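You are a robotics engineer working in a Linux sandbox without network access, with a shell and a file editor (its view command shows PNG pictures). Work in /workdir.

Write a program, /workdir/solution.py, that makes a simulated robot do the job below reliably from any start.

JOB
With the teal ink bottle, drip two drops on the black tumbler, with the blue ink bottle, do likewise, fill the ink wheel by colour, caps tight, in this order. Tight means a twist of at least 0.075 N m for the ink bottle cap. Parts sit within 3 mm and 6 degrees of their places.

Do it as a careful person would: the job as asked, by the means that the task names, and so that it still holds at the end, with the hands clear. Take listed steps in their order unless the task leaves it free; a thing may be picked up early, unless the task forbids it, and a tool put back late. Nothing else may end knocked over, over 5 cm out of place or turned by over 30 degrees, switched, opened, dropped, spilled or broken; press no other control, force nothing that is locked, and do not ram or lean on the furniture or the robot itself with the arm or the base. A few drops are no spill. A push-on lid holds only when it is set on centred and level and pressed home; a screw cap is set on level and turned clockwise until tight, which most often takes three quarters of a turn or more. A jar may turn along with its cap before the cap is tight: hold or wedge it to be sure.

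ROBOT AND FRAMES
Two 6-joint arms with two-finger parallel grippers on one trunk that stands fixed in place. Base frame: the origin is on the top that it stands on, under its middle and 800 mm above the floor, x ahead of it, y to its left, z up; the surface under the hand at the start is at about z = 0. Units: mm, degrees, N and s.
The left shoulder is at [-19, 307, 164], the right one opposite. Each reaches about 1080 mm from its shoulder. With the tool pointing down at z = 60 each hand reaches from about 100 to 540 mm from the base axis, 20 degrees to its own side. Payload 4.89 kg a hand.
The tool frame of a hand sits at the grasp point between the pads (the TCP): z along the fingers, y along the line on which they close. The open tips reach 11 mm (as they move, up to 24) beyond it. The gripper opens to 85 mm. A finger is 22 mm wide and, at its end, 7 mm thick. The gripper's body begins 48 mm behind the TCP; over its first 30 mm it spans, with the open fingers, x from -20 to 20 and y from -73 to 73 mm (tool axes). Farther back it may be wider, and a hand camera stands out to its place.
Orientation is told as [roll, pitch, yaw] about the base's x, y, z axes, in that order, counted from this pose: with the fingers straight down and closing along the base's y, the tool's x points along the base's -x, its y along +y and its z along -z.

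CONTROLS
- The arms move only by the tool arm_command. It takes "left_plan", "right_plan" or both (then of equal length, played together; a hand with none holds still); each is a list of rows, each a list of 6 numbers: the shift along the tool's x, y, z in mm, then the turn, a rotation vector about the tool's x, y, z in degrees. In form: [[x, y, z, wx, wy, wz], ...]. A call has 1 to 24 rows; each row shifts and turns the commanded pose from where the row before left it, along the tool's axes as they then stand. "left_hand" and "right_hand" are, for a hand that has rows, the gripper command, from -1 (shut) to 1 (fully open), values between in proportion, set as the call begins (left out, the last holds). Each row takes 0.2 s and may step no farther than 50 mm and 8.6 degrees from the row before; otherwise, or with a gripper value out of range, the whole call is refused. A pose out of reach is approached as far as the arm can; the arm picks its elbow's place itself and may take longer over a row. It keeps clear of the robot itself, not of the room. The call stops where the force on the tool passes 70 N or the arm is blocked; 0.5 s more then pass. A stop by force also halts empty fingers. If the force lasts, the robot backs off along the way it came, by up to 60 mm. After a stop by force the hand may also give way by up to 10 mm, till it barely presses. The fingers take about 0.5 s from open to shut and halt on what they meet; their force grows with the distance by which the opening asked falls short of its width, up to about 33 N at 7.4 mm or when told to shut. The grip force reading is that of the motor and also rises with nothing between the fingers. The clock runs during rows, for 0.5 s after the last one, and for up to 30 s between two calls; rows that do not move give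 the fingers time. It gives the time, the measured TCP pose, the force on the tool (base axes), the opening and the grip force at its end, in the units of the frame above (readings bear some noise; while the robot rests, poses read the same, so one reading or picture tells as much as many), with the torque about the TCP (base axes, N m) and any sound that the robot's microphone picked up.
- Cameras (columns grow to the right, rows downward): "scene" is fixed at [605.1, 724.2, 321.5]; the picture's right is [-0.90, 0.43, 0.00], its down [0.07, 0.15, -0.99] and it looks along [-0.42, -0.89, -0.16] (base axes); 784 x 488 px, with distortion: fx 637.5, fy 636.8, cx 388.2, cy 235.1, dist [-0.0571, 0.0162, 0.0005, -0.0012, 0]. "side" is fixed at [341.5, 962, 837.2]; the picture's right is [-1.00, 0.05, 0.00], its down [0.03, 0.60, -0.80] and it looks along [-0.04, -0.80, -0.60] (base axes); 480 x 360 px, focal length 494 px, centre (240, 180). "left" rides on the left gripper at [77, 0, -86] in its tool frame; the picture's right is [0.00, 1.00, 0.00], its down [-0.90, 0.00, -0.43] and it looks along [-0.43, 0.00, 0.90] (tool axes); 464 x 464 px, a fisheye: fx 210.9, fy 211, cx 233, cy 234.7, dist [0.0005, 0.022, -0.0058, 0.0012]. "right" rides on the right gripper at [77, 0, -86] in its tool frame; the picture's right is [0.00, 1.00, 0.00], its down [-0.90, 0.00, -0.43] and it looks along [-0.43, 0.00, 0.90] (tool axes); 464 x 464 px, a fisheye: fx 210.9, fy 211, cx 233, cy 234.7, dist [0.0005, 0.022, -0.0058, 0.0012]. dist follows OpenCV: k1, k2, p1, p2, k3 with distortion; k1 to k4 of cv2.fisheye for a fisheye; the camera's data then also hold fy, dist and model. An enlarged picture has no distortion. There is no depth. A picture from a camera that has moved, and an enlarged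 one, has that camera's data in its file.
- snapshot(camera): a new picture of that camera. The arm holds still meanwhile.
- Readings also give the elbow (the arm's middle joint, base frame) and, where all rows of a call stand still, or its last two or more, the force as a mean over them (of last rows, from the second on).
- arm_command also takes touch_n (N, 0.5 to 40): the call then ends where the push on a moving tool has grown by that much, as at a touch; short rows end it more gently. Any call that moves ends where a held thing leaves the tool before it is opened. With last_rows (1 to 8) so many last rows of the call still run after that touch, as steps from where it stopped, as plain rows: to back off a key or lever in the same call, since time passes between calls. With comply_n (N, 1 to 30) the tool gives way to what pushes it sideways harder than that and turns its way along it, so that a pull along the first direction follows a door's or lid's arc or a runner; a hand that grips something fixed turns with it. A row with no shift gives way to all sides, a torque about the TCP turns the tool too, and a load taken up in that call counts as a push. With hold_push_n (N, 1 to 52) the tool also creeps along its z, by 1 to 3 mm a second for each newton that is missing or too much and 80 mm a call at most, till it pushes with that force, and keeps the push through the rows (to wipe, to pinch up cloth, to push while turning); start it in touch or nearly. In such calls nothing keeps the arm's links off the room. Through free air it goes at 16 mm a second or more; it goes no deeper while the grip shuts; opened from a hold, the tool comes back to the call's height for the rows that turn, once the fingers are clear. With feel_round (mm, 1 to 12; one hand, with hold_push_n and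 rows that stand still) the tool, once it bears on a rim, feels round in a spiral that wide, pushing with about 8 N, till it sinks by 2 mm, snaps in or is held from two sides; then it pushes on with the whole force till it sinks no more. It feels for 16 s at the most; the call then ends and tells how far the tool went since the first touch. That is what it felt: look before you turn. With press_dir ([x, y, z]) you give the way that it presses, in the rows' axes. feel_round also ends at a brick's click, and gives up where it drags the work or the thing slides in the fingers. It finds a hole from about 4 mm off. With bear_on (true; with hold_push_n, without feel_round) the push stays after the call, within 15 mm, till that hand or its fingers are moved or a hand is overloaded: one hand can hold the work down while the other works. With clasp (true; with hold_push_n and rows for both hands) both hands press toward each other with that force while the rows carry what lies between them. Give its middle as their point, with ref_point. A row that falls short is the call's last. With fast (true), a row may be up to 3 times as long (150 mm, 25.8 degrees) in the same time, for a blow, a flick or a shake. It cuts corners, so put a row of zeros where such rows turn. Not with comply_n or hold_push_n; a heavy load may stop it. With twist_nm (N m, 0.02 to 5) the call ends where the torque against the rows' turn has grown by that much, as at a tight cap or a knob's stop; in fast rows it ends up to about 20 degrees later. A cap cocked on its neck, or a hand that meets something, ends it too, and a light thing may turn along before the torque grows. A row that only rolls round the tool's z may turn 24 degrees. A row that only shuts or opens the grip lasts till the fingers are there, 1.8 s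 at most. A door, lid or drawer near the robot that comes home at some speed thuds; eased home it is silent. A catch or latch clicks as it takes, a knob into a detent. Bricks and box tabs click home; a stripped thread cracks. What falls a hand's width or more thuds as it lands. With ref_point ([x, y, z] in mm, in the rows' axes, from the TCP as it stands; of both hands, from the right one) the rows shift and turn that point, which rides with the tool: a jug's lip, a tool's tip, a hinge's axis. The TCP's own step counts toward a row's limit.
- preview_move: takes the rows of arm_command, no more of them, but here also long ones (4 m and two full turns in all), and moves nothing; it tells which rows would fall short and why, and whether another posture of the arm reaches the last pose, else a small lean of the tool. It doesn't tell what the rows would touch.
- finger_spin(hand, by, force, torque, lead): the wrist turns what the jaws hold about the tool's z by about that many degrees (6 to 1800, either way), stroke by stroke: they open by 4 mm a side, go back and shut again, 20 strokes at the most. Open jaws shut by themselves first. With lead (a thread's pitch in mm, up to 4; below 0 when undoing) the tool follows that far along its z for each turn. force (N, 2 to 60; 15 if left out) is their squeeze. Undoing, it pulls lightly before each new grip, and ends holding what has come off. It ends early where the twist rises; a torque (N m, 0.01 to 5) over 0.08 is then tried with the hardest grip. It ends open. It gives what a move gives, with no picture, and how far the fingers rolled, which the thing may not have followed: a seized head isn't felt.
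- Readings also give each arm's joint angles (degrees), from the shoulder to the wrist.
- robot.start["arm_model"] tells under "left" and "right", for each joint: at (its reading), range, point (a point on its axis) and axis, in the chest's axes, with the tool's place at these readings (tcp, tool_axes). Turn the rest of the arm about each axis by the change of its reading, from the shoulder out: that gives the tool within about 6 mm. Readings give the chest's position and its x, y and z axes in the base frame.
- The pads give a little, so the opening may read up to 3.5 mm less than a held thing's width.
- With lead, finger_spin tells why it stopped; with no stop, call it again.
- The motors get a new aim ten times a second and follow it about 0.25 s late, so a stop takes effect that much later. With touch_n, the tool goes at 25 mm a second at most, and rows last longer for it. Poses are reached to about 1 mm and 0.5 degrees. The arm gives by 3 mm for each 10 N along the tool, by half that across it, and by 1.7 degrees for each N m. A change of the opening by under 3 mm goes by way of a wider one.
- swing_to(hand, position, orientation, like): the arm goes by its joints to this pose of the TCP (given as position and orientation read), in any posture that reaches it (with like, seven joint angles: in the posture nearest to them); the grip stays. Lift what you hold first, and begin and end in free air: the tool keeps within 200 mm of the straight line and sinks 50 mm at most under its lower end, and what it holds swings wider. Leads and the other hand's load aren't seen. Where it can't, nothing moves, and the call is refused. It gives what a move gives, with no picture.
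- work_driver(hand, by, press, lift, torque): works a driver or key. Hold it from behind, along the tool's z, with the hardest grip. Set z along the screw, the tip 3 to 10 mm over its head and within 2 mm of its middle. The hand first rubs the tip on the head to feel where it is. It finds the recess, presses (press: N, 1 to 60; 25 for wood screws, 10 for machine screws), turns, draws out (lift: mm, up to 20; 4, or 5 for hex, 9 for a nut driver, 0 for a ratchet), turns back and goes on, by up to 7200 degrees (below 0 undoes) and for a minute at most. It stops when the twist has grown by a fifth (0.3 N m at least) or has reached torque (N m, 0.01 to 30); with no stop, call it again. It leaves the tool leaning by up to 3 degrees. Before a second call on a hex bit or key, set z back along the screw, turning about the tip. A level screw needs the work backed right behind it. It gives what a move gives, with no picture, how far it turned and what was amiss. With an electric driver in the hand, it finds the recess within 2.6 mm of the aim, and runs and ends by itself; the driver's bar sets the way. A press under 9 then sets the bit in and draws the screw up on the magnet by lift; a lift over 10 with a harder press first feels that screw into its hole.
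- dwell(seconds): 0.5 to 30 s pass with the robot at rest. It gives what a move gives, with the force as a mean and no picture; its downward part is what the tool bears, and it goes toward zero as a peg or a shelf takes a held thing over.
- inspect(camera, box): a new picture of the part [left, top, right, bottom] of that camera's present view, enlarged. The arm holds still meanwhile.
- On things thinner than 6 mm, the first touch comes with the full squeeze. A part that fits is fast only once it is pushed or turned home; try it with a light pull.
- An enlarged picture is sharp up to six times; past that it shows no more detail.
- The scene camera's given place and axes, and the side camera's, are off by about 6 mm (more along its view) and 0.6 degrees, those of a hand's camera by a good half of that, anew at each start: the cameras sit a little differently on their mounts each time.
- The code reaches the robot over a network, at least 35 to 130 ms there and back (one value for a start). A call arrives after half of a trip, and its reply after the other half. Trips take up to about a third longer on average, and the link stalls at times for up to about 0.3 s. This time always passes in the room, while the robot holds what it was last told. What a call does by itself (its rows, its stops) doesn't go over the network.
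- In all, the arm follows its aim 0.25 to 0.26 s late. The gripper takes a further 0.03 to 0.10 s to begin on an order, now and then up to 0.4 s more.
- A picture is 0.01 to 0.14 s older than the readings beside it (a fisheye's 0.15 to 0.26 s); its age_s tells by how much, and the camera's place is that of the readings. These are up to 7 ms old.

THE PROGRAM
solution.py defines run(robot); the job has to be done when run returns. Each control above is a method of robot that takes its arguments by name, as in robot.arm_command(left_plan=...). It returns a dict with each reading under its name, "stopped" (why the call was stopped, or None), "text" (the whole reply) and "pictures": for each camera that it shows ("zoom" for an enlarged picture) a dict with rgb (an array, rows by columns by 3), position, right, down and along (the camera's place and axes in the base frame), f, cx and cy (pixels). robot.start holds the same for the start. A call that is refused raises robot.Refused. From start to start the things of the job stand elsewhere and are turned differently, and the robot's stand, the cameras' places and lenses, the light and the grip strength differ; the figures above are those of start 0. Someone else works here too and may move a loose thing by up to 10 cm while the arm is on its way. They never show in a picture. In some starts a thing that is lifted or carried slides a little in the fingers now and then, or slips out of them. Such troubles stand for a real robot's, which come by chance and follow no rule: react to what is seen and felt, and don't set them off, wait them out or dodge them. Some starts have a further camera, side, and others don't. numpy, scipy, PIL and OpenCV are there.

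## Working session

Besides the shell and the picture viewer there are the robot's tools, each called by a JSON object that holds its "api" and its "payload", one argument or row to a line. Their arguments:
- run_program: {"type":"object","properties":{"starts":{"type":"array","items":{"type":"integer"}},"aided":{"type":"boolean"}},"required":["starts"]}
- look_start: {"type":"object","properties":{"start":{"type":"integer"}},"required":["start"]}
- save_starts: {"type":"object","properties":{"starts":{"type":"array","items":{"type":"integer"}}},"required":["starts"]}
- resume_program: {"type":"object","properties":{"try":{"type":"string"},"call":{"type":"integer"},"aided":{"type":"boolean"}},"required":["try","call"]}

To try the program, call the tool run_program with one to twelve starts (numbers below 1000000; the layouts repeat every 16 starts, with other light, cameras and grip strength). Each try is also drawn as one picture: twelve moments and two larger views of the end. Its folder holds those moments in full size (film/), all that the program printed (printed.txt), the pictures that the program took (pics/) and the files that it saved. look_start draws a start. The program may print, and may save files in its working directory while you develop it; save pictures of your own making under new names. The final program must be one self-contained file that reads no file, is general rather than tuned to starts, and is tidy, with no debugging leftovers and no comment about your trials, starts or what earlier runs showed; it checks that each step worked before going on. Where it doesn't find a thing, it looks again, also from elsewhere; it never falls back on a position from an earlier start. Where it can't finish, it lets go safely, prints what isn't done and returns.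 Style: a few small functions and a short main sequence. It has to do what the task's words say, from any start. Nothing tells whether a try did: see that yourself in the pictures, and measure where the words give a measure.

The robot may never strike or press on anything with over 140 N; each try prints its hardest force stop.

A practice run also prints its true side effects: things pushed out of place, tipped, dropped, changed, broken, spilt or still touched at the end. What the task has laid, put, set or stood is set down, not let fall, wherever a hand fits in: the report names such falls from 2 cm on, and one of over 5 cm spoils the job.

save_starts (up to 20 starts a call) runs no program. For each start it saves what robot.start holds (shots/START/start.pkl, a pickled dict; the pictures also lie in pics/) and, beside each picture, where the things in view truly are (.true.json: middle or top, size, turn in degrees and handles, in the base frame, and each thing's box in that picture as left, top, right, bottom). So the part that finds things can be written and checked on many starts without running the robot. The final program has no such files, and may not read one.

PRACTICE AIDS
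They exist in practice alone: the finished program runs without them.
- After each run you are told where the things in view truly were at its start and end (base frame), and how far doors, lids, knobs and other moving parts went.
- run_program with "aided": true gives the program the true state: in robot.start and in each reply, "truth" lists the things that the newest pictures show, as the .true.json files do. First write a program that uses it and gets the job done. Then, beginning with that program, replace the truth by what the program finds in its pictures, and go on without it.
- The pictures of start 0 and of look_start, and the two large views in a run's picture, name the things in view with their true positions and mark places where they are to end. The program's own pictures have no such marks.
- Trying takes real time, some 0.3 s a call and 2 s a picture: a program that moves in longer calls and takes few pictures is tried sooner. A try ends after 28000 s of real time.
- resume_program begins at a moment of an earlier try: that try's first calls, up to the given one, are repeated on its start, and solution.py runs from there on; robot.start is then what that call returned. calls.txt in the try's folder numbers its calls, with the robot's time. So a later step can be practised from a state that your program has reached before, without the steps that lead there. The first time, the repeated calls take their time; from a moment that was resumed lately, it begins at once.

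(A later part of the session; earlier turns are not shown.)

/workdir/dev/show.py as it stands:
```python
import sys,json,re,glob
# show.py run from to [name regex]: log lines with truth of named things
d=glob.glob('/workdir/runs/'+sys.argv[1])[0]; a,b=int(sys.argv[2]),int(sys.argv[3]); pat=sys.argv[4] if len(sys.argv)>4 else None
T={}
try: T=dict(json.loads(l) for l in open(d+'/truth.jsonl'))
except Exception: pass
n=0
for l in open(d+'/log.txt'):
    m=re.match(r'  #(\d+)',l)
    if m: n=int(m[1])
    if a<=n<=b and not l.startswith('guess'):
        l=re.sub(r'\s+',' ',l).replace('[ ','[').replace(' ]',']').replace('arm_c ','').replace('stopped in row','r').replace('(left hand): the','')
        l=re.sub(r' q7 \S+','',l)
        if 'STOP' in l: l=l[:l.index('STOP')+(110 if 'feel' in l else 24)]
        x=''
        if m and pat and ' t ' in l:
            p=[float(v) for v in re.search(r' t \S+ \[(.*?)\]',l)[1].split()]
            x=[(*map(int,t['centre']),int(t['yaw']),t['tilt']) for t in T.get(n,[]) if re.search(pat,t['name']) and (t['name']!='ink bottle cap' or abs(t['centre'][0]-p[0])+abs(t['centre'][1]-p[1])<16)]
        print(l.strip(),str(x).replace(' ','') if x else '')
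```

View /workdir/view/a.png

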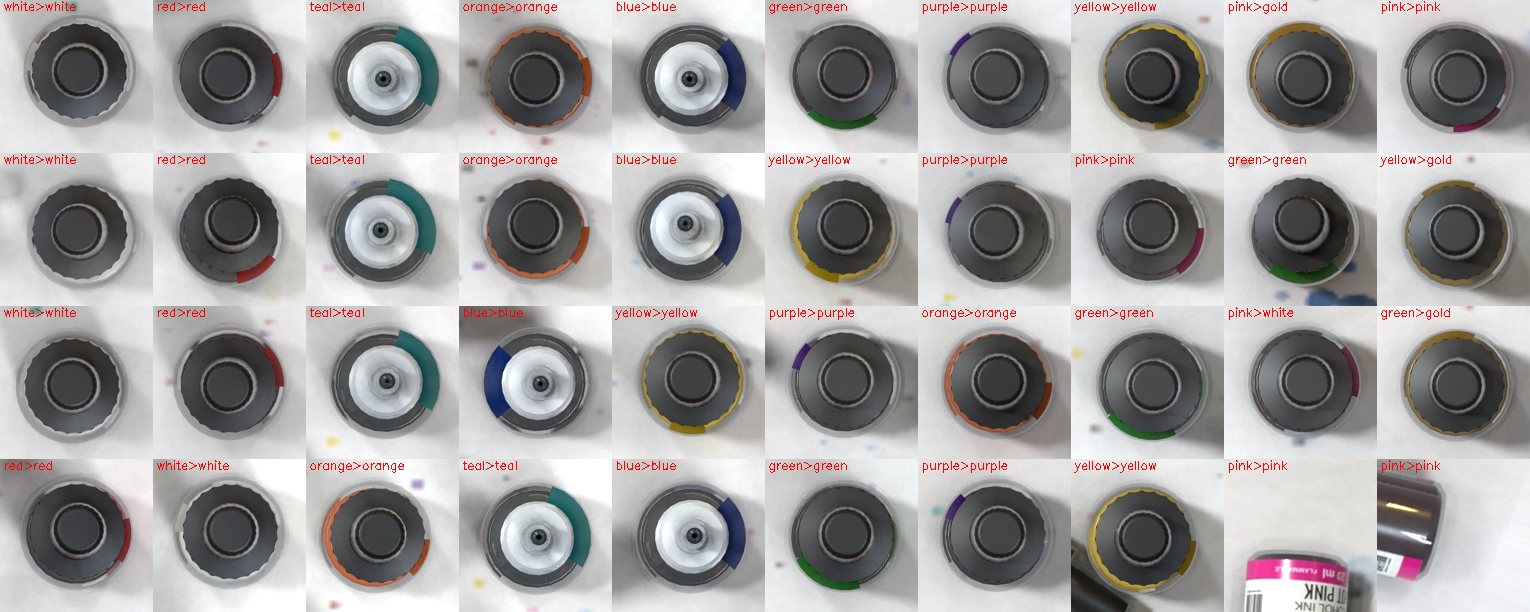

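```bash
cd /workdir && for r in 32 33 44; do echo == $r; grep -B2 -A1 -E '^(seat|cap) ' runs/023_start$r/log.txt | grep -v '^--' | sed -E 's/ +/ /g; s/arm_c //; s/ q7 [-0-9.]+//; s/ M [-0-9.]+//; s/stopped in row//; s/ w [0-9.]+ g [0-9.]+//; s/\(left hand\): the//' | grep -v 'plan=1 hand' | sed -E 's/STOP.*force on the tool.*/STOP/' | cut -c1-210; done | head -150
```

```text
== 32
 #283 plan=2 t 412.2 [ 471. -169.3 123.1] [ 0. 0.1 -20.4] F [ 1. 0. -0.5] 
 #284 plan=9 touch_n=3 t 414.5 [ 473.3 -170.8 90.5] [ 0. 0.1 -20.4] F [ 0.3 -0.3 1.3] STOP
seat teal -0.7
 #296 plan=2 t 432.9 [ 444.8 -198.9 123.7] [-0.2 -0.3 9.6] F [ 0. -0.2 -0.8] 
 #297 plan=9 touch_n=3 t 435.2 [ 444.9 -199.3 90.9] [-0.2 -0.3 9.6] F [0.8 0.8 0.1] STOP
seat blue -0.1
 #310 plan=2 t 454.5 [ 359.1 -149.5 123.2] [-0.1 0. 10.1] F [ 0.6 0.3 -0.2] 
 #311 plan=9 touch_n=3 t 456.8 [ 360.1 -149. 91.5] [-0.1 0. 10.2] F [-0.2 -0.9 0.9] STOP
seat white -0.1
 #323 plan=2 t 473.9 [ 370.7 -114.1 125.4] [-0.1 0.4 39.8] F [-0.7 0.4 0.3] 
 #324 plan=9 touch_n=3 t 475.8 [ 369.9 -113.4 104.3] [-0.1 0.4 39.8] F [-0.1 -1.1 0.7] STOP
seat red 11.29
 #325 plan=2 hold_push_n=8 feel_round=4 t 494.0 [ 366. -114.4 90.5] [-1. 0.3 41.5] F [ 4.7 -4.5 6.6] {'the left tool went since the first touch': [-3.8, -0.7, -2.5]}
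 #338 plan=2 t 512.2 [408.4 -92.1 120.9] [ 0. 0.1 40.3] F [0.6 0.2 0.1] 
 #339 plan=9 touch_n=3 t 514.0 [407.6 -93. 100.3] [ 0. 0.1 40.3] F [ 1. 0.6 -0.5] STOP
seat orange 11.52
 #340 plan=2 hold_push_n=8 feel_round=4 t 531.9 [407.8 -95.6 86.3] [-0.1 -0.4 42.6] F [2.5 3.7 7.9] {'the left tool went since the first touch': [-0.3, -2.7, -2.3]}
 #353 plan=2 t 550.6 [ 470.1 -131.7 126.7] [-0.2 0.1 50. ] F [ 0.1 0.2 -0.9] 
 #354 plan=10 touch_n=3 t 553.1 [ 470.7 -130.3 92.7] [-0.2 0.1 50. ] F [ 0.5 -0.4 2. ] STOP
seat green -0.1
 #367 plan=2 t 571.8 [ 405.9 -208. 122.9] [ 0. 0.1 50. ] F [-1. 0.7 -0.3] 
 #368 plan=9 touch_n=3 t 573.6 [ 406.4 -207.5 101.6] [ 0. 0. 50.] F [ 1.1 0.6 -0.5] STOP
seat purple 10.7
 #369 plan=2 hold_push_n=8 feel_round=4 t 591.6 [ 408. -205.8 87.6] [-0.4 0.2 51. ] F [ 0.1 -0.6 8.8] {'the left tool went since the first touch': [2.1, 1.6, -3.2]}
 #398 plan=2 t 645.0 [ 446.4 -100.6 123.8] [ -0.2 0. 160.4] F [ 0.1 -0.1 -0.3] 
 #399 plan=9 touch_n=3 t 646.9 [ 446.3 -100.5 103.6] [ -0.2 0. 160.4] F [ 0.7 -0.2 0.3] STOP
seat yellow 11.5
 #400 plan=2 hold_push_n=8 feel_round=4 t 664.7 [441.6 -99.8 87.1] [ 0.2 0.2 161.4] F [ 0.4 -3.2 6.5] {'the left tool went since the first touch': [-4.4, 1.8, -4.8]}
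 #413 plan=2 t 687.3 [ 372.2 -186.7 123.5] [ -0.1 0.2 -60.4] F [ 0.8 1.1 -0.4] 
 #414 plan=9 touch_n=3 t 689.7 [ 371.7 -187.5 91.5] [ -0.1 0.2 -60.4] F [ 0.2 -0.2 1.8] STOP
seat pink -0.01
 #426 plan=1 t 711.4 [ 470.4 -171.9 137.7] [ 0. 0.2 90.3] F [ 0.5 -0.2 -0.6] 
 #427 plan=11 touch_n=3 t 713.7 [ 469.8 -171.2 105.1] [ 0. 0.3 90.3] F [-0.2 -0.5 0.8] STOP
cap teal 10.3
 #428 plan=2 hold_push_n=8 feel_round=3 t 718.5 [ 471.9 -172.3 96.7] [ 0.6 -0.3 90.3] F [-0.1 -0.4 0.7] STOP  2 (left hand): it sank and bears again, or is held from two sides; the commanded pose is now the mea
cap teal 1.9
 #429 plan=24 hold_push_n=10 t 723.9 [ 472.1 -172.6 94.9] [ -0.8 -0.3 -139.6] F [-1.7 1. 9.4] 
 #444 plan=2 t 750.7 [ 445.4 -200.5 134.9] [-0.1 -0.3 90. ] F [-0.4 0. 0. ] 
 #445 plan=11 touch_n=3 t 753.0 [ 445.4 -201.7 103.5] [-0.1 -0.3 90. ] F [0.3 0.4 1. ] STOP
cap blue 10.1
 #446 plan=2 hold_push_n=8 feel_round=3 t 758.7 [ 443.7 -201. 95.5] [-0.4 -0.2 90.1] F [0.9 1.2 2. ] STOP  2 (left hand): it sank and bears again, or is held from two sides; the commanded pose is now the measur
cap blue 2.1
 #447 plan=24 hold_push_n=10 t 764.1 [ 443.6 -201.2 93.8] [ 0.3 0.3 -139.9] F [ 0.9 0.1 10.6] 
== 33
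 #221 plan=2 t 331.8 [ 470. -220.9 123.8] [ 0.1 0. -19.6] F [ 0.7 -0.4 0.1] 
 #222 plan=9 touch_n=3 t 333.6 [ 471.1 -220. 103.8] [ 0. 0. -19.6] F [-0.4 -0.2 0.8] STOP
seat teal 12.1
 #223 plan=2 hold_push_n=8 feel_round=4 t 336.4 [ 470.3 -219.9 91.9] [ 0.3 0. -19.6] F [-0.9 0.9 0.4] STOP  2 (left hand): it sank and bears again, or is held from two sides; the commanded pose is now the measu
 #235 plan=2 t 354.9 [ 445.3 -249.7 123.7] [-0.1 0. 10.1] F [0.3 0.6 0.2] 
 #236 plan=9 touch_n=3 t 356.7 [ 445.4 -246.5 103.8] [-0.2 0. 10.1] F [ 0. -0.4 -0.4] STOP
seat blue 12.2
 #237 plan=2 hold_push_n=8 feel_round=4 t 360.0 [ 446.1 -247.9 91.6] [ 0. 0.2 10.1] F [-0.6 -0.4 0.9] STOP  2 (left hand): it sank and bears again, or is held from two sides; the commanded pose is now the measu
 #248 plan=2 t 376.5 [ 360.4 -200.7 122.7] [ 0. -0.4 9.6] F [-0.3 1.2 -0.4] 
 #249 plan=9 touch_n=3 t 378.3 [ 362. -199.8 102.4] [ 0. -0.3 9.6] F [ 0.6 0. -0.6] STOP
seat white 11.7
 #250 plan=2 hold_push_n=8 feel_round=4 t 396.5 [ 361.9 -200. 88.2] [-0.2 -0.9 8.4] F [2.4 0.7 7.6] {'the left tool went since the first touch': [0.0, -0.2, -2.4]}
 #263 plan=2 t 414.5 [ 373.7 -163.2 122.7] [ 0.1 -0.1 40.1] F [-0.9 -0.1 -0.1] 
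 #264 plan=9 touch_n=3 t 416.3 [ 375. -161.4 102.1] [ 0.2 -0.1 40.1] F [-0.1 0.1 -0.5] STOP
seat red 12.09
 #265 plan=2 hold_push_n=8 feel_round=4 t 434.5 [ 373.2 -160.2 87.5] [-0.2 0.2 40.7] F [-1.6 -2.2 8.5] {'the left tool went since the first touch': [-1.5, 2.0, -2.3]}
 #277 plan=2 t 451.2 [ 409.1 -141.9 123.7] [-0.1 -0.1 39.8] F [-0.6 -0.6 -0.9] 
 #278 plan=9 touch_n=3 t 452.9 [ 409.8 -141.2 107.5] [-0.1 -0.1 39.8] F [ 0.7 -0.9 0. ] STOP
seat orange 16.13
 #279 plan=2 hold_push_n=8 feel_round=4 t 470.9 [ 411.2 -143.1 93.9] [ 0.2 -0.3 41.6] F [-1.8 4.9 6.5] {'the left tool went since the first touch': [1.0, -1.3, -2.1]}
 #309 plan=2 t 526.9 [ 447.6 -150.2 122.7] [ 0. 0.1 -179.7] F [ 0.3 -0.2 0.2] 
 #310 plan=9 touch_n=3 t 528.7 [ 448.7 -150.3 102.2] [ 0. 0. -179.7] F [ 0.1 -0.6 0. ] STOP
seat yellow 11.9
 #311 plan=2 hold_push_n=8 feel_round=4 t 531.8 [ 448.2 -150.2 90.5] [ -0.1 -0.6 -179.8] F [-0.4 -1.2 0.1] STOP  2 (left hand): it sank and bears again, or is held from two sides; the commanded pose is now the 
 #323 plan=2 t 548.6 [ 408.9 -256.5 121.8] [ 0.1 0.1 179.8] F [-0.5 -0.6 -0.1] 
 #324 plan=9 touch_n=3 t 551.0 [ 408.1 -255.8 90.3] [ 0.1 0.1 179.8] F [ 0. -0.4 0.9] STOP
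seat purple 0.2
 #335 plan=2 t 569.7 [ 372.4 -234.8 124.3] [ -0.3 0.3 -60.3] F [-0.6 -0.6 -0.1] 
 #336 plan=9 touch_n=3 t 572.0 [ 372.9 -235.5 92.3] [ -0.3 0.3 -60.3] F [-0.2 1.1 1.7] STOP
seat pink 0.1
 #348 plan=2 t 587.5 [ 470.8 -180.2 123.8] [ 0. -0.1 -59.9] F [-0.3 0. -1.2] 
 #349 plan=9 touch_n=3 t 589.4 [ 472.9 -179. 102.9] [ 0. -0.1 -59.9] F [-0.8 -0.4 -0.5] STOP
seat green 11.51
 #350 plan=2 hold_push_n=8 feel_round=4 t 607.6 [ 469. -176.9 89.9] [ -0.7 -0.5 -59.2] F [-3.6 -4.4 10.4] {'the left tool went since the first touch': [-3.6, 3.0, -1.4]}
 #364 plan=2 t 631.4 [ 469.9 -219.8 134.2] [-0.1 0.2 89.7] F [0.7 0.4 0.4] 
 #365 plan=11 touch_n=3 t 633.4 [ 470.9 -220.2 108.5] [-0.1 0.2 89.7] F [0.2 0.2 0.8] STOP
cap teal 15.97
 #366 plan=2 hold_push_n=8 feel_round=3 t 650.8 [ 468.7 -220.1 108.5] [-0.2 0.3 88.7] F [ 0.7 -0.4 7.6] {'the left tool went since the first touch': [-2.4, -0.2, 0.1]}
cap teal 15.97
TROUBLE the cap does not go on its neck
== 44
 #170 plan=5 t 251.8 [ 468.2 -219.5 125.1] [ 0.1 0.1 -20.2] F [ 0.2 0.9 -0.2] 
 #171 plan=9 touch_n=3 t 253.9 [ 468.6 -219.3 97.6] [ 0.1 0.1 -20.2] F [-0.2 -0.4 1.2] STOP
seat teal 5.0
 #172 plan=2 hold_push_n=8 feel_round=4 t 271.1 [ 469.7 -218.3 93.8] [ -0.3 0.2 -20.7] F [-2.6 -1.3 7.1] {'the left tool went since the first touch': [0.8, 1.0, -3.6]}
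 #182 plan=9 t 287.9 [ 446.1 -250.1 122.5] [-0.1 0. 10. ] F [-0.9 0.3 -1.4] 
 #183 plan=9 touch_n=3 t 290.2 [ 446.4 -249.5 90.9] [-0.1 0. 10. ] F [-0.1 -0.6 0.4] STOP
seat blue 0.3
 #194 plan=2 t 306.5 [ 373.2 -163.4 124.5] [ 0. 0.1 10. ] F [ 0.2 -0.5 -0.7] 
 #195 plan=9 touch_n=3 t 308.8 [ 373.2 -163.6 91.6] [ 0. 0.1 10. ] F [-0.5 -0.2 1.9] STOP
seat red -0.2
 #207 plan=2 t 326.2 [ 358.6 -200.7 124.4] [ 0.2 -0.1 39.8] F [-0.1 -0.1 0.5] 
 #208 plan=9 touch_n=3 t 328.2 [ 359.2 -200.7 103.3] [ 0.2 -0.2 39.8] F [-0.3 0.2 0.5] STOP
seat white 10.7
 #209 plan=2 hold_push_n=8 feel_round=4 t 346.4 [ 355.8 -201.8 88.9] [-0.3 0. 40.9] F [ 1.9 -1.1 9.1] {'the left tool went since the first touch': [-3.6, -1.0, -3.4]}
 #220 plan=2 t 362.0 [ 405.8 -144.2 123.2] [ 0. 0.2 40.1] F [-0.8 -0.7 -0.5] 
 #221 plan=9 touch_n=3 t 363.9 [ 405.4 -143.9 102.1] [ 0.1 0.2 40.1] F [1. 0.1 0.9] STOP
seat orange 11.0
 #222 plan=2 hold_push_n=8 feel_round=4 t 381.9 [ 406.4 -142.8 87.3] [ 0.2 0.2 40.1] F [-2.8 1.5 9.2] {'the left tool went since the first touch': [1.2, 1.0, -3.8]}
 #234 plan=2 t 399.2 [ 469.9 -180. 123.9] [-0.1 0.3 49.6] F [-0.2 0.6 -0.6] 
 #235 plan=9 touch_n=3 t 401.0 [ 469.8 -179.8 102. ] [-0.1 0.3 49.6] F [ 0.2 -0.1 0.3] STOP
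seat green 10.7
 #236 plan=2 hold_push_n=8 feel_round=4 t 419.0 [ 468.4 -177.3 88.5] [-0.8 0.3 51.2] F [ 1.9 -3.2 8.2] {'the left tool went since the first touch': [-1.8, 2.3, -2.5]}
 #247 plan=2 t 436.4 [ 406.5 -256.1 124.2] [ 0.2 0.1 50.3] F [ 0.8 0.9 -0.3] 
 #248 plan=9 touch_n=3 t 438.3 [ 406.9 -256.1 101.8] [ 0.2 0.1 50.3] F [0.3 0.4 0.9] STOP
seat purple 10.28
 #249 plan=2 hold_push_n=8 feel_round=4 t 456.1 [ 409.7 -254.7 87.9] [ 0.7 0.2 50.4] F [-4.9 2.9 8.9] {'the left tool went since the first touch': [3.2, 1.7, -3.0]}
 #277 plan=2 t 508.7 [ 445.8 -150.8 123. ] [ 0.2 0.2 160.1] F [ 0.2 -1. -0.8] 
 #278 plan=9 touch_n=3 t 510.6 [ 446.1 -151. 101.4] [ 0.2 0.2 160.1] F [0.7 0.2 0.1] STOP
seat yellow 10.4
 #279 plan=2 hold_push_n=8 feel_round=4 t 528.4 [ 447.7 -149.5 88.1] [ 0.5 0. 160.1] F [-4.6 -0.4 9. ] {'the left tool went since the first touch': [1.1, 1.5, -3.0]}
 #365 plan=2 t 687.0 [ 371.6 -236.4 123.9] [ -0.1 0.3 -39.9] F [ 0.1 0. -0.7] 
 #366 plan=9 touch_n=3 t 689.2 [ 372.2 -236.7 91.3] [ -0.1 0.2 -39.9] F [-0.4 0.3 0.6] STOP
seat pink -0.1
 #377 plan=2 t 709.5 [ 469.9 -218.9 137.2] [ 0.2 0.1 89.6] F [ 0.4 0. -0.3] 
 #378 plan=12 touch_n=3 t 712.0 [ 469.2 -219. 104.4] [ 0.2 0.1 89.6] F [ 0.8 -0.7 0.7] STOP
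cap teal 10.2
 #379 plan=2 hold_push_n=8 feel_round=3 t 719.6 [ 470.3 -215.9 96.5] [ 0.2 0.3 89.6] F [ 0.2 -0.4 1.2] STOP  2 (left hand): it sank and bears again, or is held from two sides; the commanded pose is now the meas
cap teal 2.3
 #380 plan=24 hold_push_n=10 t 725.1 [ 470.8 -217.4 94.7] [ 0.3 -0.5 -140.4] F [-1.7 -0.7 10.7] 
 #393 plan=11 t 750.0 [ 445.2 -249.9 136.7] [ 0.2 0.1 90.2] F [-0.3 0. -0.6] 
 #394 plan=12 touch_n=3 t 752.2 [ 444.5 -249.8 109.5] [ 0.3 0.1 90.2] F [-0.5 -0.4 0.6] STOP
cap blue 15.8
 #395 plan=2 hold_push_n=8 feel_round=3 t 757.7 [ 445.6 -251.3 96.2] [ 0.3 0.1 90.2] F [0.2 0.4 1.8] STOP  2 (left hand): it sank and bears again, or is held from two sides; the commanded pose is now the measur
cap blue 2.5
 #396 plan=24 hold_push_n=10 t 763.1 [ 445.9 -251. 93.9] [ -0.2 -0.3 -139.7] F [-0.2 2.2 8.1] 
```

```bash
cd /workdir && python3 dev/show.py 023_start44 163 174 'teal' | cut -c1-190; python3 dev/show.py 023_start33 269 281 'orange' | cut -c1-190;  python3 dev/show.py 023_start44 296 322 'pink' | cut -c1-190; python3 dev/show.py 023_start44 379 384 'teal|cap' | cut -c1-190; python3 dev/show.py 023_start44 398 432 'cap' | cut -c1-190
```

```text
#163 inspect 
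locate open teal 0.45 [182.46 -14.72 0.] [180.52 -14.04 0.] [0. 0. 1.] 
#164 plan=2 t 242.1 [180.2 -13.7 113.4] [-0.1 0.2 -19.7] F [0. 1. 0.8] M 0.02 w 35.5 g 0.0 [(181,-15,43,-160,0)]
#165 plan=8 touch_n=5 t 244.3 [179.4 -13.8 80.5] [-0.1 0.2 -19.7] F [-0.5 -0.9 -0.9] M 0.02 w 35.5 g 0.1 [(181,-15,43,-160,0)]
#166 plan=1 hand=0.0 t 245.4 [179.4 -13.8 80.6] [-0.1 0.2 -20.2] F [-1.1 -0.7 -0.6] M 0.02 w 14.8 g 26.8 [(181,-14,43,-160,0)]
#167 plan=6 t 247.2 [179.1 -13. 189.1] [-0.1 0.3 -20.2] F [0.1 -0.1 -0.6] M -0.01 w 14.2 g 26.2 [(180,-14,146,-154,0)]
#168 plan=10 t 249.8 [489.2 -225.2 200.3] [0. -0.2 -19.7] F [0. -0.3 0.8] M 0.0 w 14.2 g 26.5 [(491,-226,158,-154,1)]
#169 inspect 
wheel 0.7 [415.86 -199.9 20.02] [1.08 1.17 1.16 1.16 0. 1.16 1.06 1.08 1.11] 
#170 plan=5 t 251.8 [468.2 -219.5 125.1] [0.1 0.1 -20.2] F [0.2 0.9 -0.2] M 0.01 w 14.2 g 27.1 [(470,-220,83,-154,0)]
#171 plan=9 touch_n=3 t 253.9 [468.6 -219.3 97.6] [0.1 0.1 -20.2] F [-0.2 -0.4 1.2] M 0.01 w 14.2 g 26.9 STOP r 7  force on the t [(470,-220,55,-154,0)]
seat teal 5.0 
#172 plan=2 hold_push_n=8 feel_round=4 t 271.1 [469.7 -218.3 93.8] [-0.3 0.2 -20.7] F [-2.6 -1.3 7.1] M -0.02 w 14.2 g 26.9 {'the left tool went since the first touch': [0.8, 1.0, -3.6]} [(4
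#173 plan=1 hand=21.2 t 272.6 [469.6 -218.2 93.8] [-0.2 0.2 -20.7] F [-0.2 0. -0.6] M 0.02 w 21.6 g 0.1 [(470,-219,55,-153,0)]
#174 plan=15 hand=35.0 t 276.2 [219. -28.6 131.2] [0.2 -0.2 -18.9] F [0.7 -0.1 0.4] M 0.0 w 35.3 g 0.0 [(470,-219,55,-153,0)]
#269 plan=2 t 440.0 [291.1 -211. 118.8] [0.5 -0.2 39.9] F [-0.6 0.9 0.5] M 0.03 w 35.3 g 0.0 [(290,-211,43,-80,0)]
#270 plan=2 t 441.0 [291. -211. 117.9] [0.5 -0.2 39.9] F [0.5 0.6 0.8] M 0.02 w 35.3 g 0.1 [(290,-211,43,-80,0)]
#271 plan=9 touch_n=5 t 443.4 [292.3 -209.1 79.1] [0.5 -0.2 39.9] F [0.6 0.5 -0.1] M -0.02 w 35.3 g 0.1 [(290,-211,43,-80,0)]
#272 plan=1 hand=0.0 t 444.4 [292.3 -209.2 79.4] [0.5 -0.2 39.9] F [-0.2 0. 0.4] M -0.01 w 22.1 g 33.4 [(290,-211,43,-80,1)]
#273 plan=6 t 446.2 [289.3 -209.6 189.9] [0.6 -0.2 39.9] F [-0.6 0.3 -0.6] M -0.01 w 21.8 g 33.5 [(287,-212,148,-75,1)]
#274 plan=6 t 448.0 [478.6 -151.6 197.8] [-0.2 -0.2 40.2] F [0.4 -0.4 -0.2] M -0.01 w 21.8 g 33.5 [(476,-155,157,-75,1)]
#275 inspect 
wheel 0.56 [416.95 -200.16 20.12] [1.01 1.14 1.13 0.54 0. 1.16 1.06 0.44 0.55] 
#276 plan=6 t 450.2 [408.6 -140.9 126.] [-0.1 -0.1 39.7] F [-0.3 0.4 -0.7] M -0.01 w 21.8 g 34.0 [(406,-144,85,-76,1)]
#277 plan=2 t 451.2 [409.1 -141.9 123.7] [-0.1 -0.1 39.8] F [-0.6 -0.6 -0.9] M 0.01 w 21.8 g 33.6 [(406,-145,82,-76,1)]
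#278 plan=9 touch_n=3 t 452.9 [409.8 -141.2 107.5] [-0.1 -0.1 39.8] F [0.7 -0.9 0.] M 0.0 w 21.8 g 33.9 STOP r 5  force on the t [(407,-144,66,-76,1)]
seat orange 16.13 
#279 plan=2 hold_push_n=8 feel_round=4 t 470.9 [411.2 -143.1 93.9] [0.2 -0.3 41.6] F [-1.8 4.9 6.5] M -0.01 w 21.4 g 33.7 {'the left tool went since the first touch': [1.0, -1.3, -2.1]} [(40
#280 plan=1 hand=28.4 t 472.3 [411.2 -143. 94.] [0.3 -0.4 41.6] F [-0.2 0.6 -1.6] M 0.0 w 28.2 g 0.0 [(407,-145,55,-65,0)]
#281 plan=13 hand=35.0 t 475.5 [347.9 -315.3 135.5] [-0.3 0.6 40.1] F [-0.1 -0.6 -0.1] M 0.01 w 35.0 g 0.2 [(407,-145,55,-65,0)]
#296 inspect 
locate capped pink 0.58 [265.35 -36.69 14.2] [266.24 -36.82 14.2] [-0.94 0.34 0.] 
#297 plan=6 t 560.9 [234.2 -23.9 134.9] [0.2 -30.1 -19.9] F [0.4 0.1 1.5] M -0.01 w 43.2 g 0.2 [(226,-22,14,72,91)]
#298 plan=5 t 562.5 [233.3 -25.5 55.9] [0.3 -30. -20.] F [-0.4 -0.2 0.8] M 0.01 w 43.2 g 0.1 [(226,-22,14,72,91)]
#299 plan=7 touch_n=5 t 564.5 [233.3 -26. 27.2] [0.3 -30. -20.] F [0.6 -0.1 -0.3] M 0.01 w 43.2 g 0.0 [(226,-22,14,72,91)]
#300 plan=1 hand=0.0 t 565.6 [233.3 -26. 27.3] [0.3 -30. -20.] F [-0.5 -0.6 0.6] M 0.0 w 27.7 g 26.7 [(225,-23,14,71,91)]
#301 plan=8 t 567.8 [232.5 -25.6 188.5] [0.3 -30. -20.] F [-0.7 0.4 0.2] M -0.03 w 27.7 g 26.5 [(226,-23,173,75,96)]
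#302 plan=18 t 572.0 [244.8 -29.1 58.8] [0.2 59.8 -20.] F [-0.6 0.3 -0.2] M 0.01 w 27.7 g 26.6 [(230,-24,62,25,6)]
#303 plan=8 touch_n=3 t 573.8 [245.7 -29.2 40.] [0.2 59.9 -20.] F [-0.5 0.6 1.1] M 0.04 w 27.7 g 26.8 STOP r 6  force on the t [(231,-24,44,25,6)]
#304 plan=1 hand=43.7 t 574.8 [245.7 -29.2 39.9] [0.2 59.9 -20.] F [-0.4 -0.1 0.7] M 0.02 w 43.8 g 0.0 [(235,-26,43,26,0)]
#305 plan=5 t 576.4 [245.2 -28.8 135.5] [0.1 59.8 -20.] F [0.5 -0.6 0.4] M -0.07 w 43.8 g 0.1 [(235,-26,43,26,0)]
#306 plan=16 hand=35.0 t 580.2 [232.9 -25.1 134.8] [-0.5 0.1 -20.] F [-0.1 -0.4 -0.3] M 0.02 w 35.0 g 0.1 [(235,-26,43,26,0)]
#307 inspect 
locate capped pink 0.61 [232.46 -24.72 0.] [235.93 -26.29 0.] [0. 0. 1.] 
#308 plan=2 t 581.4 [236. -25.8 118.4] [-0.5 0.1 -20.] F [0.3 -0.6 -0.1] M 0.0 w 35.0 g 0.0 [(235,-26,43,26,0)]
#309 plan=9 touch_n=5 t 583.8 [236.2 -26. 78.8] [-0.5 0.1 -20.] F [0.5 0.2 -0.6] M 0.0 w 35.0 g 0.0 [(235,-26,43,26,0)]
#310 plan=1 hand=0.0 t 584.9 [236. -26. 78.8] [0. 0.2 -20.] F [0.6 -0.4 0.] M 0.02 w 21.7 g 26.4 [(235,-26,43,25,1)]
#311 plan=6 t 586.7 [235. -25.7 190.1] [-0.2 0. -20.] F [-0.2 -0.2 -0.6] M 0.0 w 0.2 g 21.9 [(219,-78,14,-14,91)]
TROUBLE a thing has slipped in the fingers 
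#312 plan=1 hand=7.2 t 587.7 [235. -25.7 190.] [-0.2 0. -20.] F [0.4 0.4 -0.1] M -0.01 w 8.0 g 0.1 [(219,-78,14,-14,91)]
#313 plan=5 hand=85.0 t 589.3 [301. 119.5 260.1] [-0.3 0. -0.2] F [-0.2 0.3 0.] M 0.01 w 85.4 g 0.1 [(219,-78,14,-14,91)]
#314 snapshot 
#315 plan=7 hand=85.0 t 591.5 [260.9 -110.5 229.2] [0.4 -0.1 -0.2] F [0. -0.6 0.2] M 0.0 w 85.4 g 0.1 [(219,-78,14,-14,91)]
#316 snapshot 
#317 plan=6 hand=85.0 t 593.5 [260.9 -329.9 229.8] [0. 0.1 30.3] F [0.2 0.2 0.8] M 0.0 w 85.4 g 0.0 [(219,-78,14,-14,91)]
#318 snapshot 
#319 plan=24 hand=85.0 t 599.1 [351.3 -320.3 229.8] [0. -0.1 -144.] F [-0.7 -0.1 0.8] M -0.02 w 85.4 g 0.0 [(219,-78,14,-14,91)]
#320 plan=6 hand=85.0 t 600.9 [370.5 -318.7 229.7] [0. -0.1 -179.9] F [-0.6 -0.5 1.2] M 0.06 w 85.4 g 0.0 [(219,-78,14,-14,91)]
#321 snapshot 
#322 plan=6 hand=85.0 t 602.8 [368.8 -99.6 230.4] [0.2 -0.1 -179.8] F [0.3 -0.5 0.] M 0.0 w 85.4 g 0.1 [(219,-78,14,-14,91)]
#379 plan=2 hold_push_n=8 feel_round=3 t 719.6 [470.3 -215.9 96.5] [0.2 0.3 89.6] F [0.2 -0.4 1.2] M -0.02 w 21.7 g 27.4 STOP r 2 (left hand): it sank and bears again, or is held from two si
cap teal 2.3 
#380 plan=24 hold_push_n=10 t 725.1 [470.8 -217.4 94.7] [0.3 -0.5 -140.4] F [-1.7 -0.7 10.7] M 0.01 w 21.7 g 26.5 [(471,-217,55,-155,2),(472,-217,86,170,2)]
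#381 plan=1 hand=28.7 t 726.6 [470.7 -217.4 94.5] [0.3 -0.5 -140.5] F [0.4 -0.5 -0.7] M 0.02 w 29.0 g 0.2 [(470,-219,55,-155,0),(470,-219,86,169,0)]
#382 plan=2 t 727.9 [469.9 -216.4 103.1] [0.3 -0.5 -140.5] F [0.8 -0.5 0.5] M 0.05 w 29.0 g 0.0 [(470,-219,55,-155,0),(470,-219,86,169,0)]
#383 plan=14 hand=35.0 t 731.3 [157.9 -228.8 136.1] [-0.2 0.2 -140.] F [0.2 0.7 0.2] M 0.03 w 35.2 g 0.1 [(470,-219,55,-155,0),(157,-229,17,-90,0)]
#384 inspect 
locate cap None 0.7 [157.5 -228.75 0.] [157.51 -228.71 0.] [0. 0. 1.] 
#398 plan=2 t 765.6 [445.6 -251.7 103.6] [-0.1 -0.2 -139.7] F [0.5 -0.3 0.2] M -0.01 w 28.8 g 0.1 [(446,-250,86,-93,0)]
#399 plan=6 t 767.4 [357.9 -248.6 199.6] [-0.1 -0.2 -139.7] F [0.3 -0.1 0.5] M 0.01 w 28.8 g 0.0 
#400 inspect 
wheel 0.32 [417.15 -199.94 20.01] [0.42 0.47 0.46 0.33 0. 0.57 0.37 0.4 0.38] 
#401 plan=24 hand=24.0 t 773.2 [370.4 -182.2 161.2] [0.2 -0.1 38.1] F [-0.1 -0.4 0.4] M 0.01 w 23.9 g 0.2 
#402 plan=10 hand=24.0 t 775.8 [373.9 -163.2 112.4] [-0.2 0. 89.9] F [0. -0.3 -0.2] M 0.0 w 23.9 g 0.2 [(372,-164,85,-141,0)]
#403 plan=1 hand=15.0 t 776.8 [373.9 -163.2 112.5] [-0.2 0.1 89.9] F [0.4 0. 0.2] M -0.02 w 14.8 g 0.0 [(372,-164,85,-141,0)]
#404 plan=4 touch_n=3 t 778.1 [373.9 -163.3 105.7] [-0.1 0. 89.9] F [-0.3 0.3 1.] M 0.01 w 14.8 g 0.1 STOP r 3  force on the t [(372,-164,85,-141,0)]
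#405 plan=1 hand=0.0 t 779.1 [374. -163.3 106.2] [-0.1 0.1 89.9] F [-0.6 0.8 2.2] M 0.02 w 11.6 g 27.4 [(374,-164,85,-153,1)]
#406 plan=4 hold_push_n=40 bear_on=True t 780.5 [374.8 -164.8 105.8] [-0.3 0.4 89.9] F [-3.8 4.7 39.2] M -0.04 w 11.6 g 27.1 [(375,-166,85,-152,2)]
#407 plan=24 hold_push_n=40 twist_nm=0.13 t 782.3 [374.4 -164.8 106.] [-0.2 0. 86.4] F [-1.6 1.2 3.2] M 0.01 w 11.6 g 26.7 STOP r 6  torque grew by [(375,-165,85,-152,1)]
tight red True 106.0 
#408 plan=2 hand=24.0 t 783.3 [375. -164.8 108.1] [-0.2 0. 86.4] F [0.2 -0.3 0.3] M -0.02 w 24.5 g 0.1 [(374,-164,85,-152,0)]
#409 plan=6 t 785.1 [422.4 -123.2 200.4] [-0.2 0.1 86.4] F [-1.1 0.3 -0.1] M -0.03 w 24.5 g 0.0 
#410 inspect 
wheel 0.34 [417.15 -200.12 19.99] [0.43 0.55 0.56 0.38 0. 0.6 0.48 0.44 0.42] 
#411 plan=5 hand=24.0 t 787.1 [405.2 -144.1 110.9] [-0.1 -0.1 90.] F [-0.4 0.4 -0.5] M 0.0 w 24.5 g 0.2 [(407,-143,85,-66,0)]
#412 plan=2 t 788.2 [408. -143.5 112.6] [-0.1 -0.1 90.] F [0.1 0. 0.1] M 0.02 w 24.5 g 0.1 [(407,-143,85,-66,0)]
#413 plan=2 t 789.2 [407.9 -144.7 112.6] [-0.1 -0.1 90.] F [0.7 -0.5 -0.7] M 0.01 w 24.5 g 0.0 [(407,-143,85,-66,0)]
#414 plan=1 hand=15.0 t 790.2 [407.9 -144.6 112.6] [-0.1 -0.1 90.] F [0.6 0.2 0.1] M 0.01 w 14.5 g 0.0 [(407,-143,85,-66,0)]
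#415 plan=4 touch_n=3 t 791.5 [407.8 -144.7 105.9] [-0.1 -0.1 90.] F [-0.1 -0.6 0.3] M -0.01 w 14.5 g 0.3 STOP r 3  force on the t [(407,-143,85,-66,0)]
#416 plan=1 hand=0.0 t 792.5 [407.7 -144.7 106.1] [0. -0.1 90.] F [-0.5 -0.6 0.6] M -0.01 w 12.8 g 26.8 [(408,-143,85,-66,0)]
#417 plan=4 hold_push_n=40 bear_on=True t 793.9 [408.4 -145.7 105.1] [-0.2 0.2 90.] F [-3.8 2.8 38.9] M 0.01 w 12.8 g 26.6 [(408,-145,85,-66,1)]
#418 plan=24 hold_push_n=40 twist_nm=0.13 t 795.6 [408.4 -145.7 105.6] [-0.1 0.5 88.7] F [-1.6 1. 4.5] M 0.02 w 12.8 g 26.9 STOP r 6  torque grew by [(408,-144,85,-63,0)]
tight orange True 105.6 
#419 plan=2 hand=24.0 t 796.6 [408.2 -145.7 107.7] [-0.1 0.5 88.7] F [0.8 -0.2 0.2] M -0.01 w 23.9 g 0.1 [(408,-144,85,-63,0)]
#420 plan=5 t 798.3 [419. -123.6 200.3] [-0.2 0. 88.7] F [-0.4 0.5 -0.5] M 0.0 w 23.9 g 0.0 
#421 inspect 
wheel 0.33 [417.02 -200.04 19.94] [0.42 0.49 0.53 0.41 0. 0.59 0.47 0.39 0.43] 
#422 plan=5 hand=24.0 t 800.2 [446.2 -151.1 113.] [0. -0.2 90.1] F [0. 0.8 0.7] M 0.04 w 23.9 g 0.1 [(445,-152,85,-18,0)]
#423 plan=2 t 801.2 [445.4 -150.1 112.] [-0.1 -0.1 90.] F [0.4 -0.2 -0.1] M 0.03 w 23.9 g 0.1 [(445,-152,85,-18,0)]
#424 plan=1 hand=15.0 t 802.3 [445.4 -150.1 111.9] [-0.1 -0.2 90.] F [0.6 -0.1 -0.6] M -0.03 w 14.8 g 0.1 [(445,-152,85,-18,0)]
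#425 plan=4 touch_n=3 t 803.5 [445.9 -150.2 105.7] [-0.1 -0.1 90.] F [1.2 -1.5 1.1] M -0.02 w 14.8 g 0.0 STOP r 3  force on the t [(445,-152,85,-18,0)]
#426 plan=1 hand=0.0 t 805.1 [445.8 -150.2 105.9] [0. -0.1 90.] F [-0.3 -0.3 0.8] M -0.01 w 12.6 g 26.2 [(446,-152,85,-18,0)]
#427 plan=4 hold_push_n=40 bear_on=True t 806.5 [446.4 -152. 105.1] [-0.2 0.3 90.] F [-4.2 3.9 39.8] M -0.01 w 12.6 g 26.6 [(446,-153,85,-19,1)]
#428 plan=24 hold_push_n=40 twist_nm=0.13 t 808.2 [446.5 -151.1 105.8] [-0.2 0.2 88.] F [-1.1 1.3 2.6] M 0.01 w 12.6 g 26.3 STOP r 6  torque grew by [(447,-152,85,-21,1)]
tight yellow True 105.8 
#429 plan=2 hand=24.0 t 809.2 [446.7 -151.7 107.5] [-0.2 0.2 88.] F [0.2 -0.1 -0.3] M 0.01 w 24.1 g 0.0 [(446,-151,85,-21,0)]
#430 plan=5 t 810.8 [419.7 -123. 199.7] [-0.2 0.2 88.] F [-0.4 -0.3 0.3] M 0.0 w 24.1 g 0.1 
#431 inspect 
wheel 0.34 [417.01 -200.16 19.86] [0.43 0.52 0.56 0.4 0. 0.6 0.46 0.4 0.4] 
#432 plan=6 hand=24.0 t 813.0 [469.9 -180.7 112.6] [0.2 -0.2 89.8] F [0.3 0.3 0.] M 0.01 w 24.1 g 0.1 [(470,-181,85,-90,0)]
```

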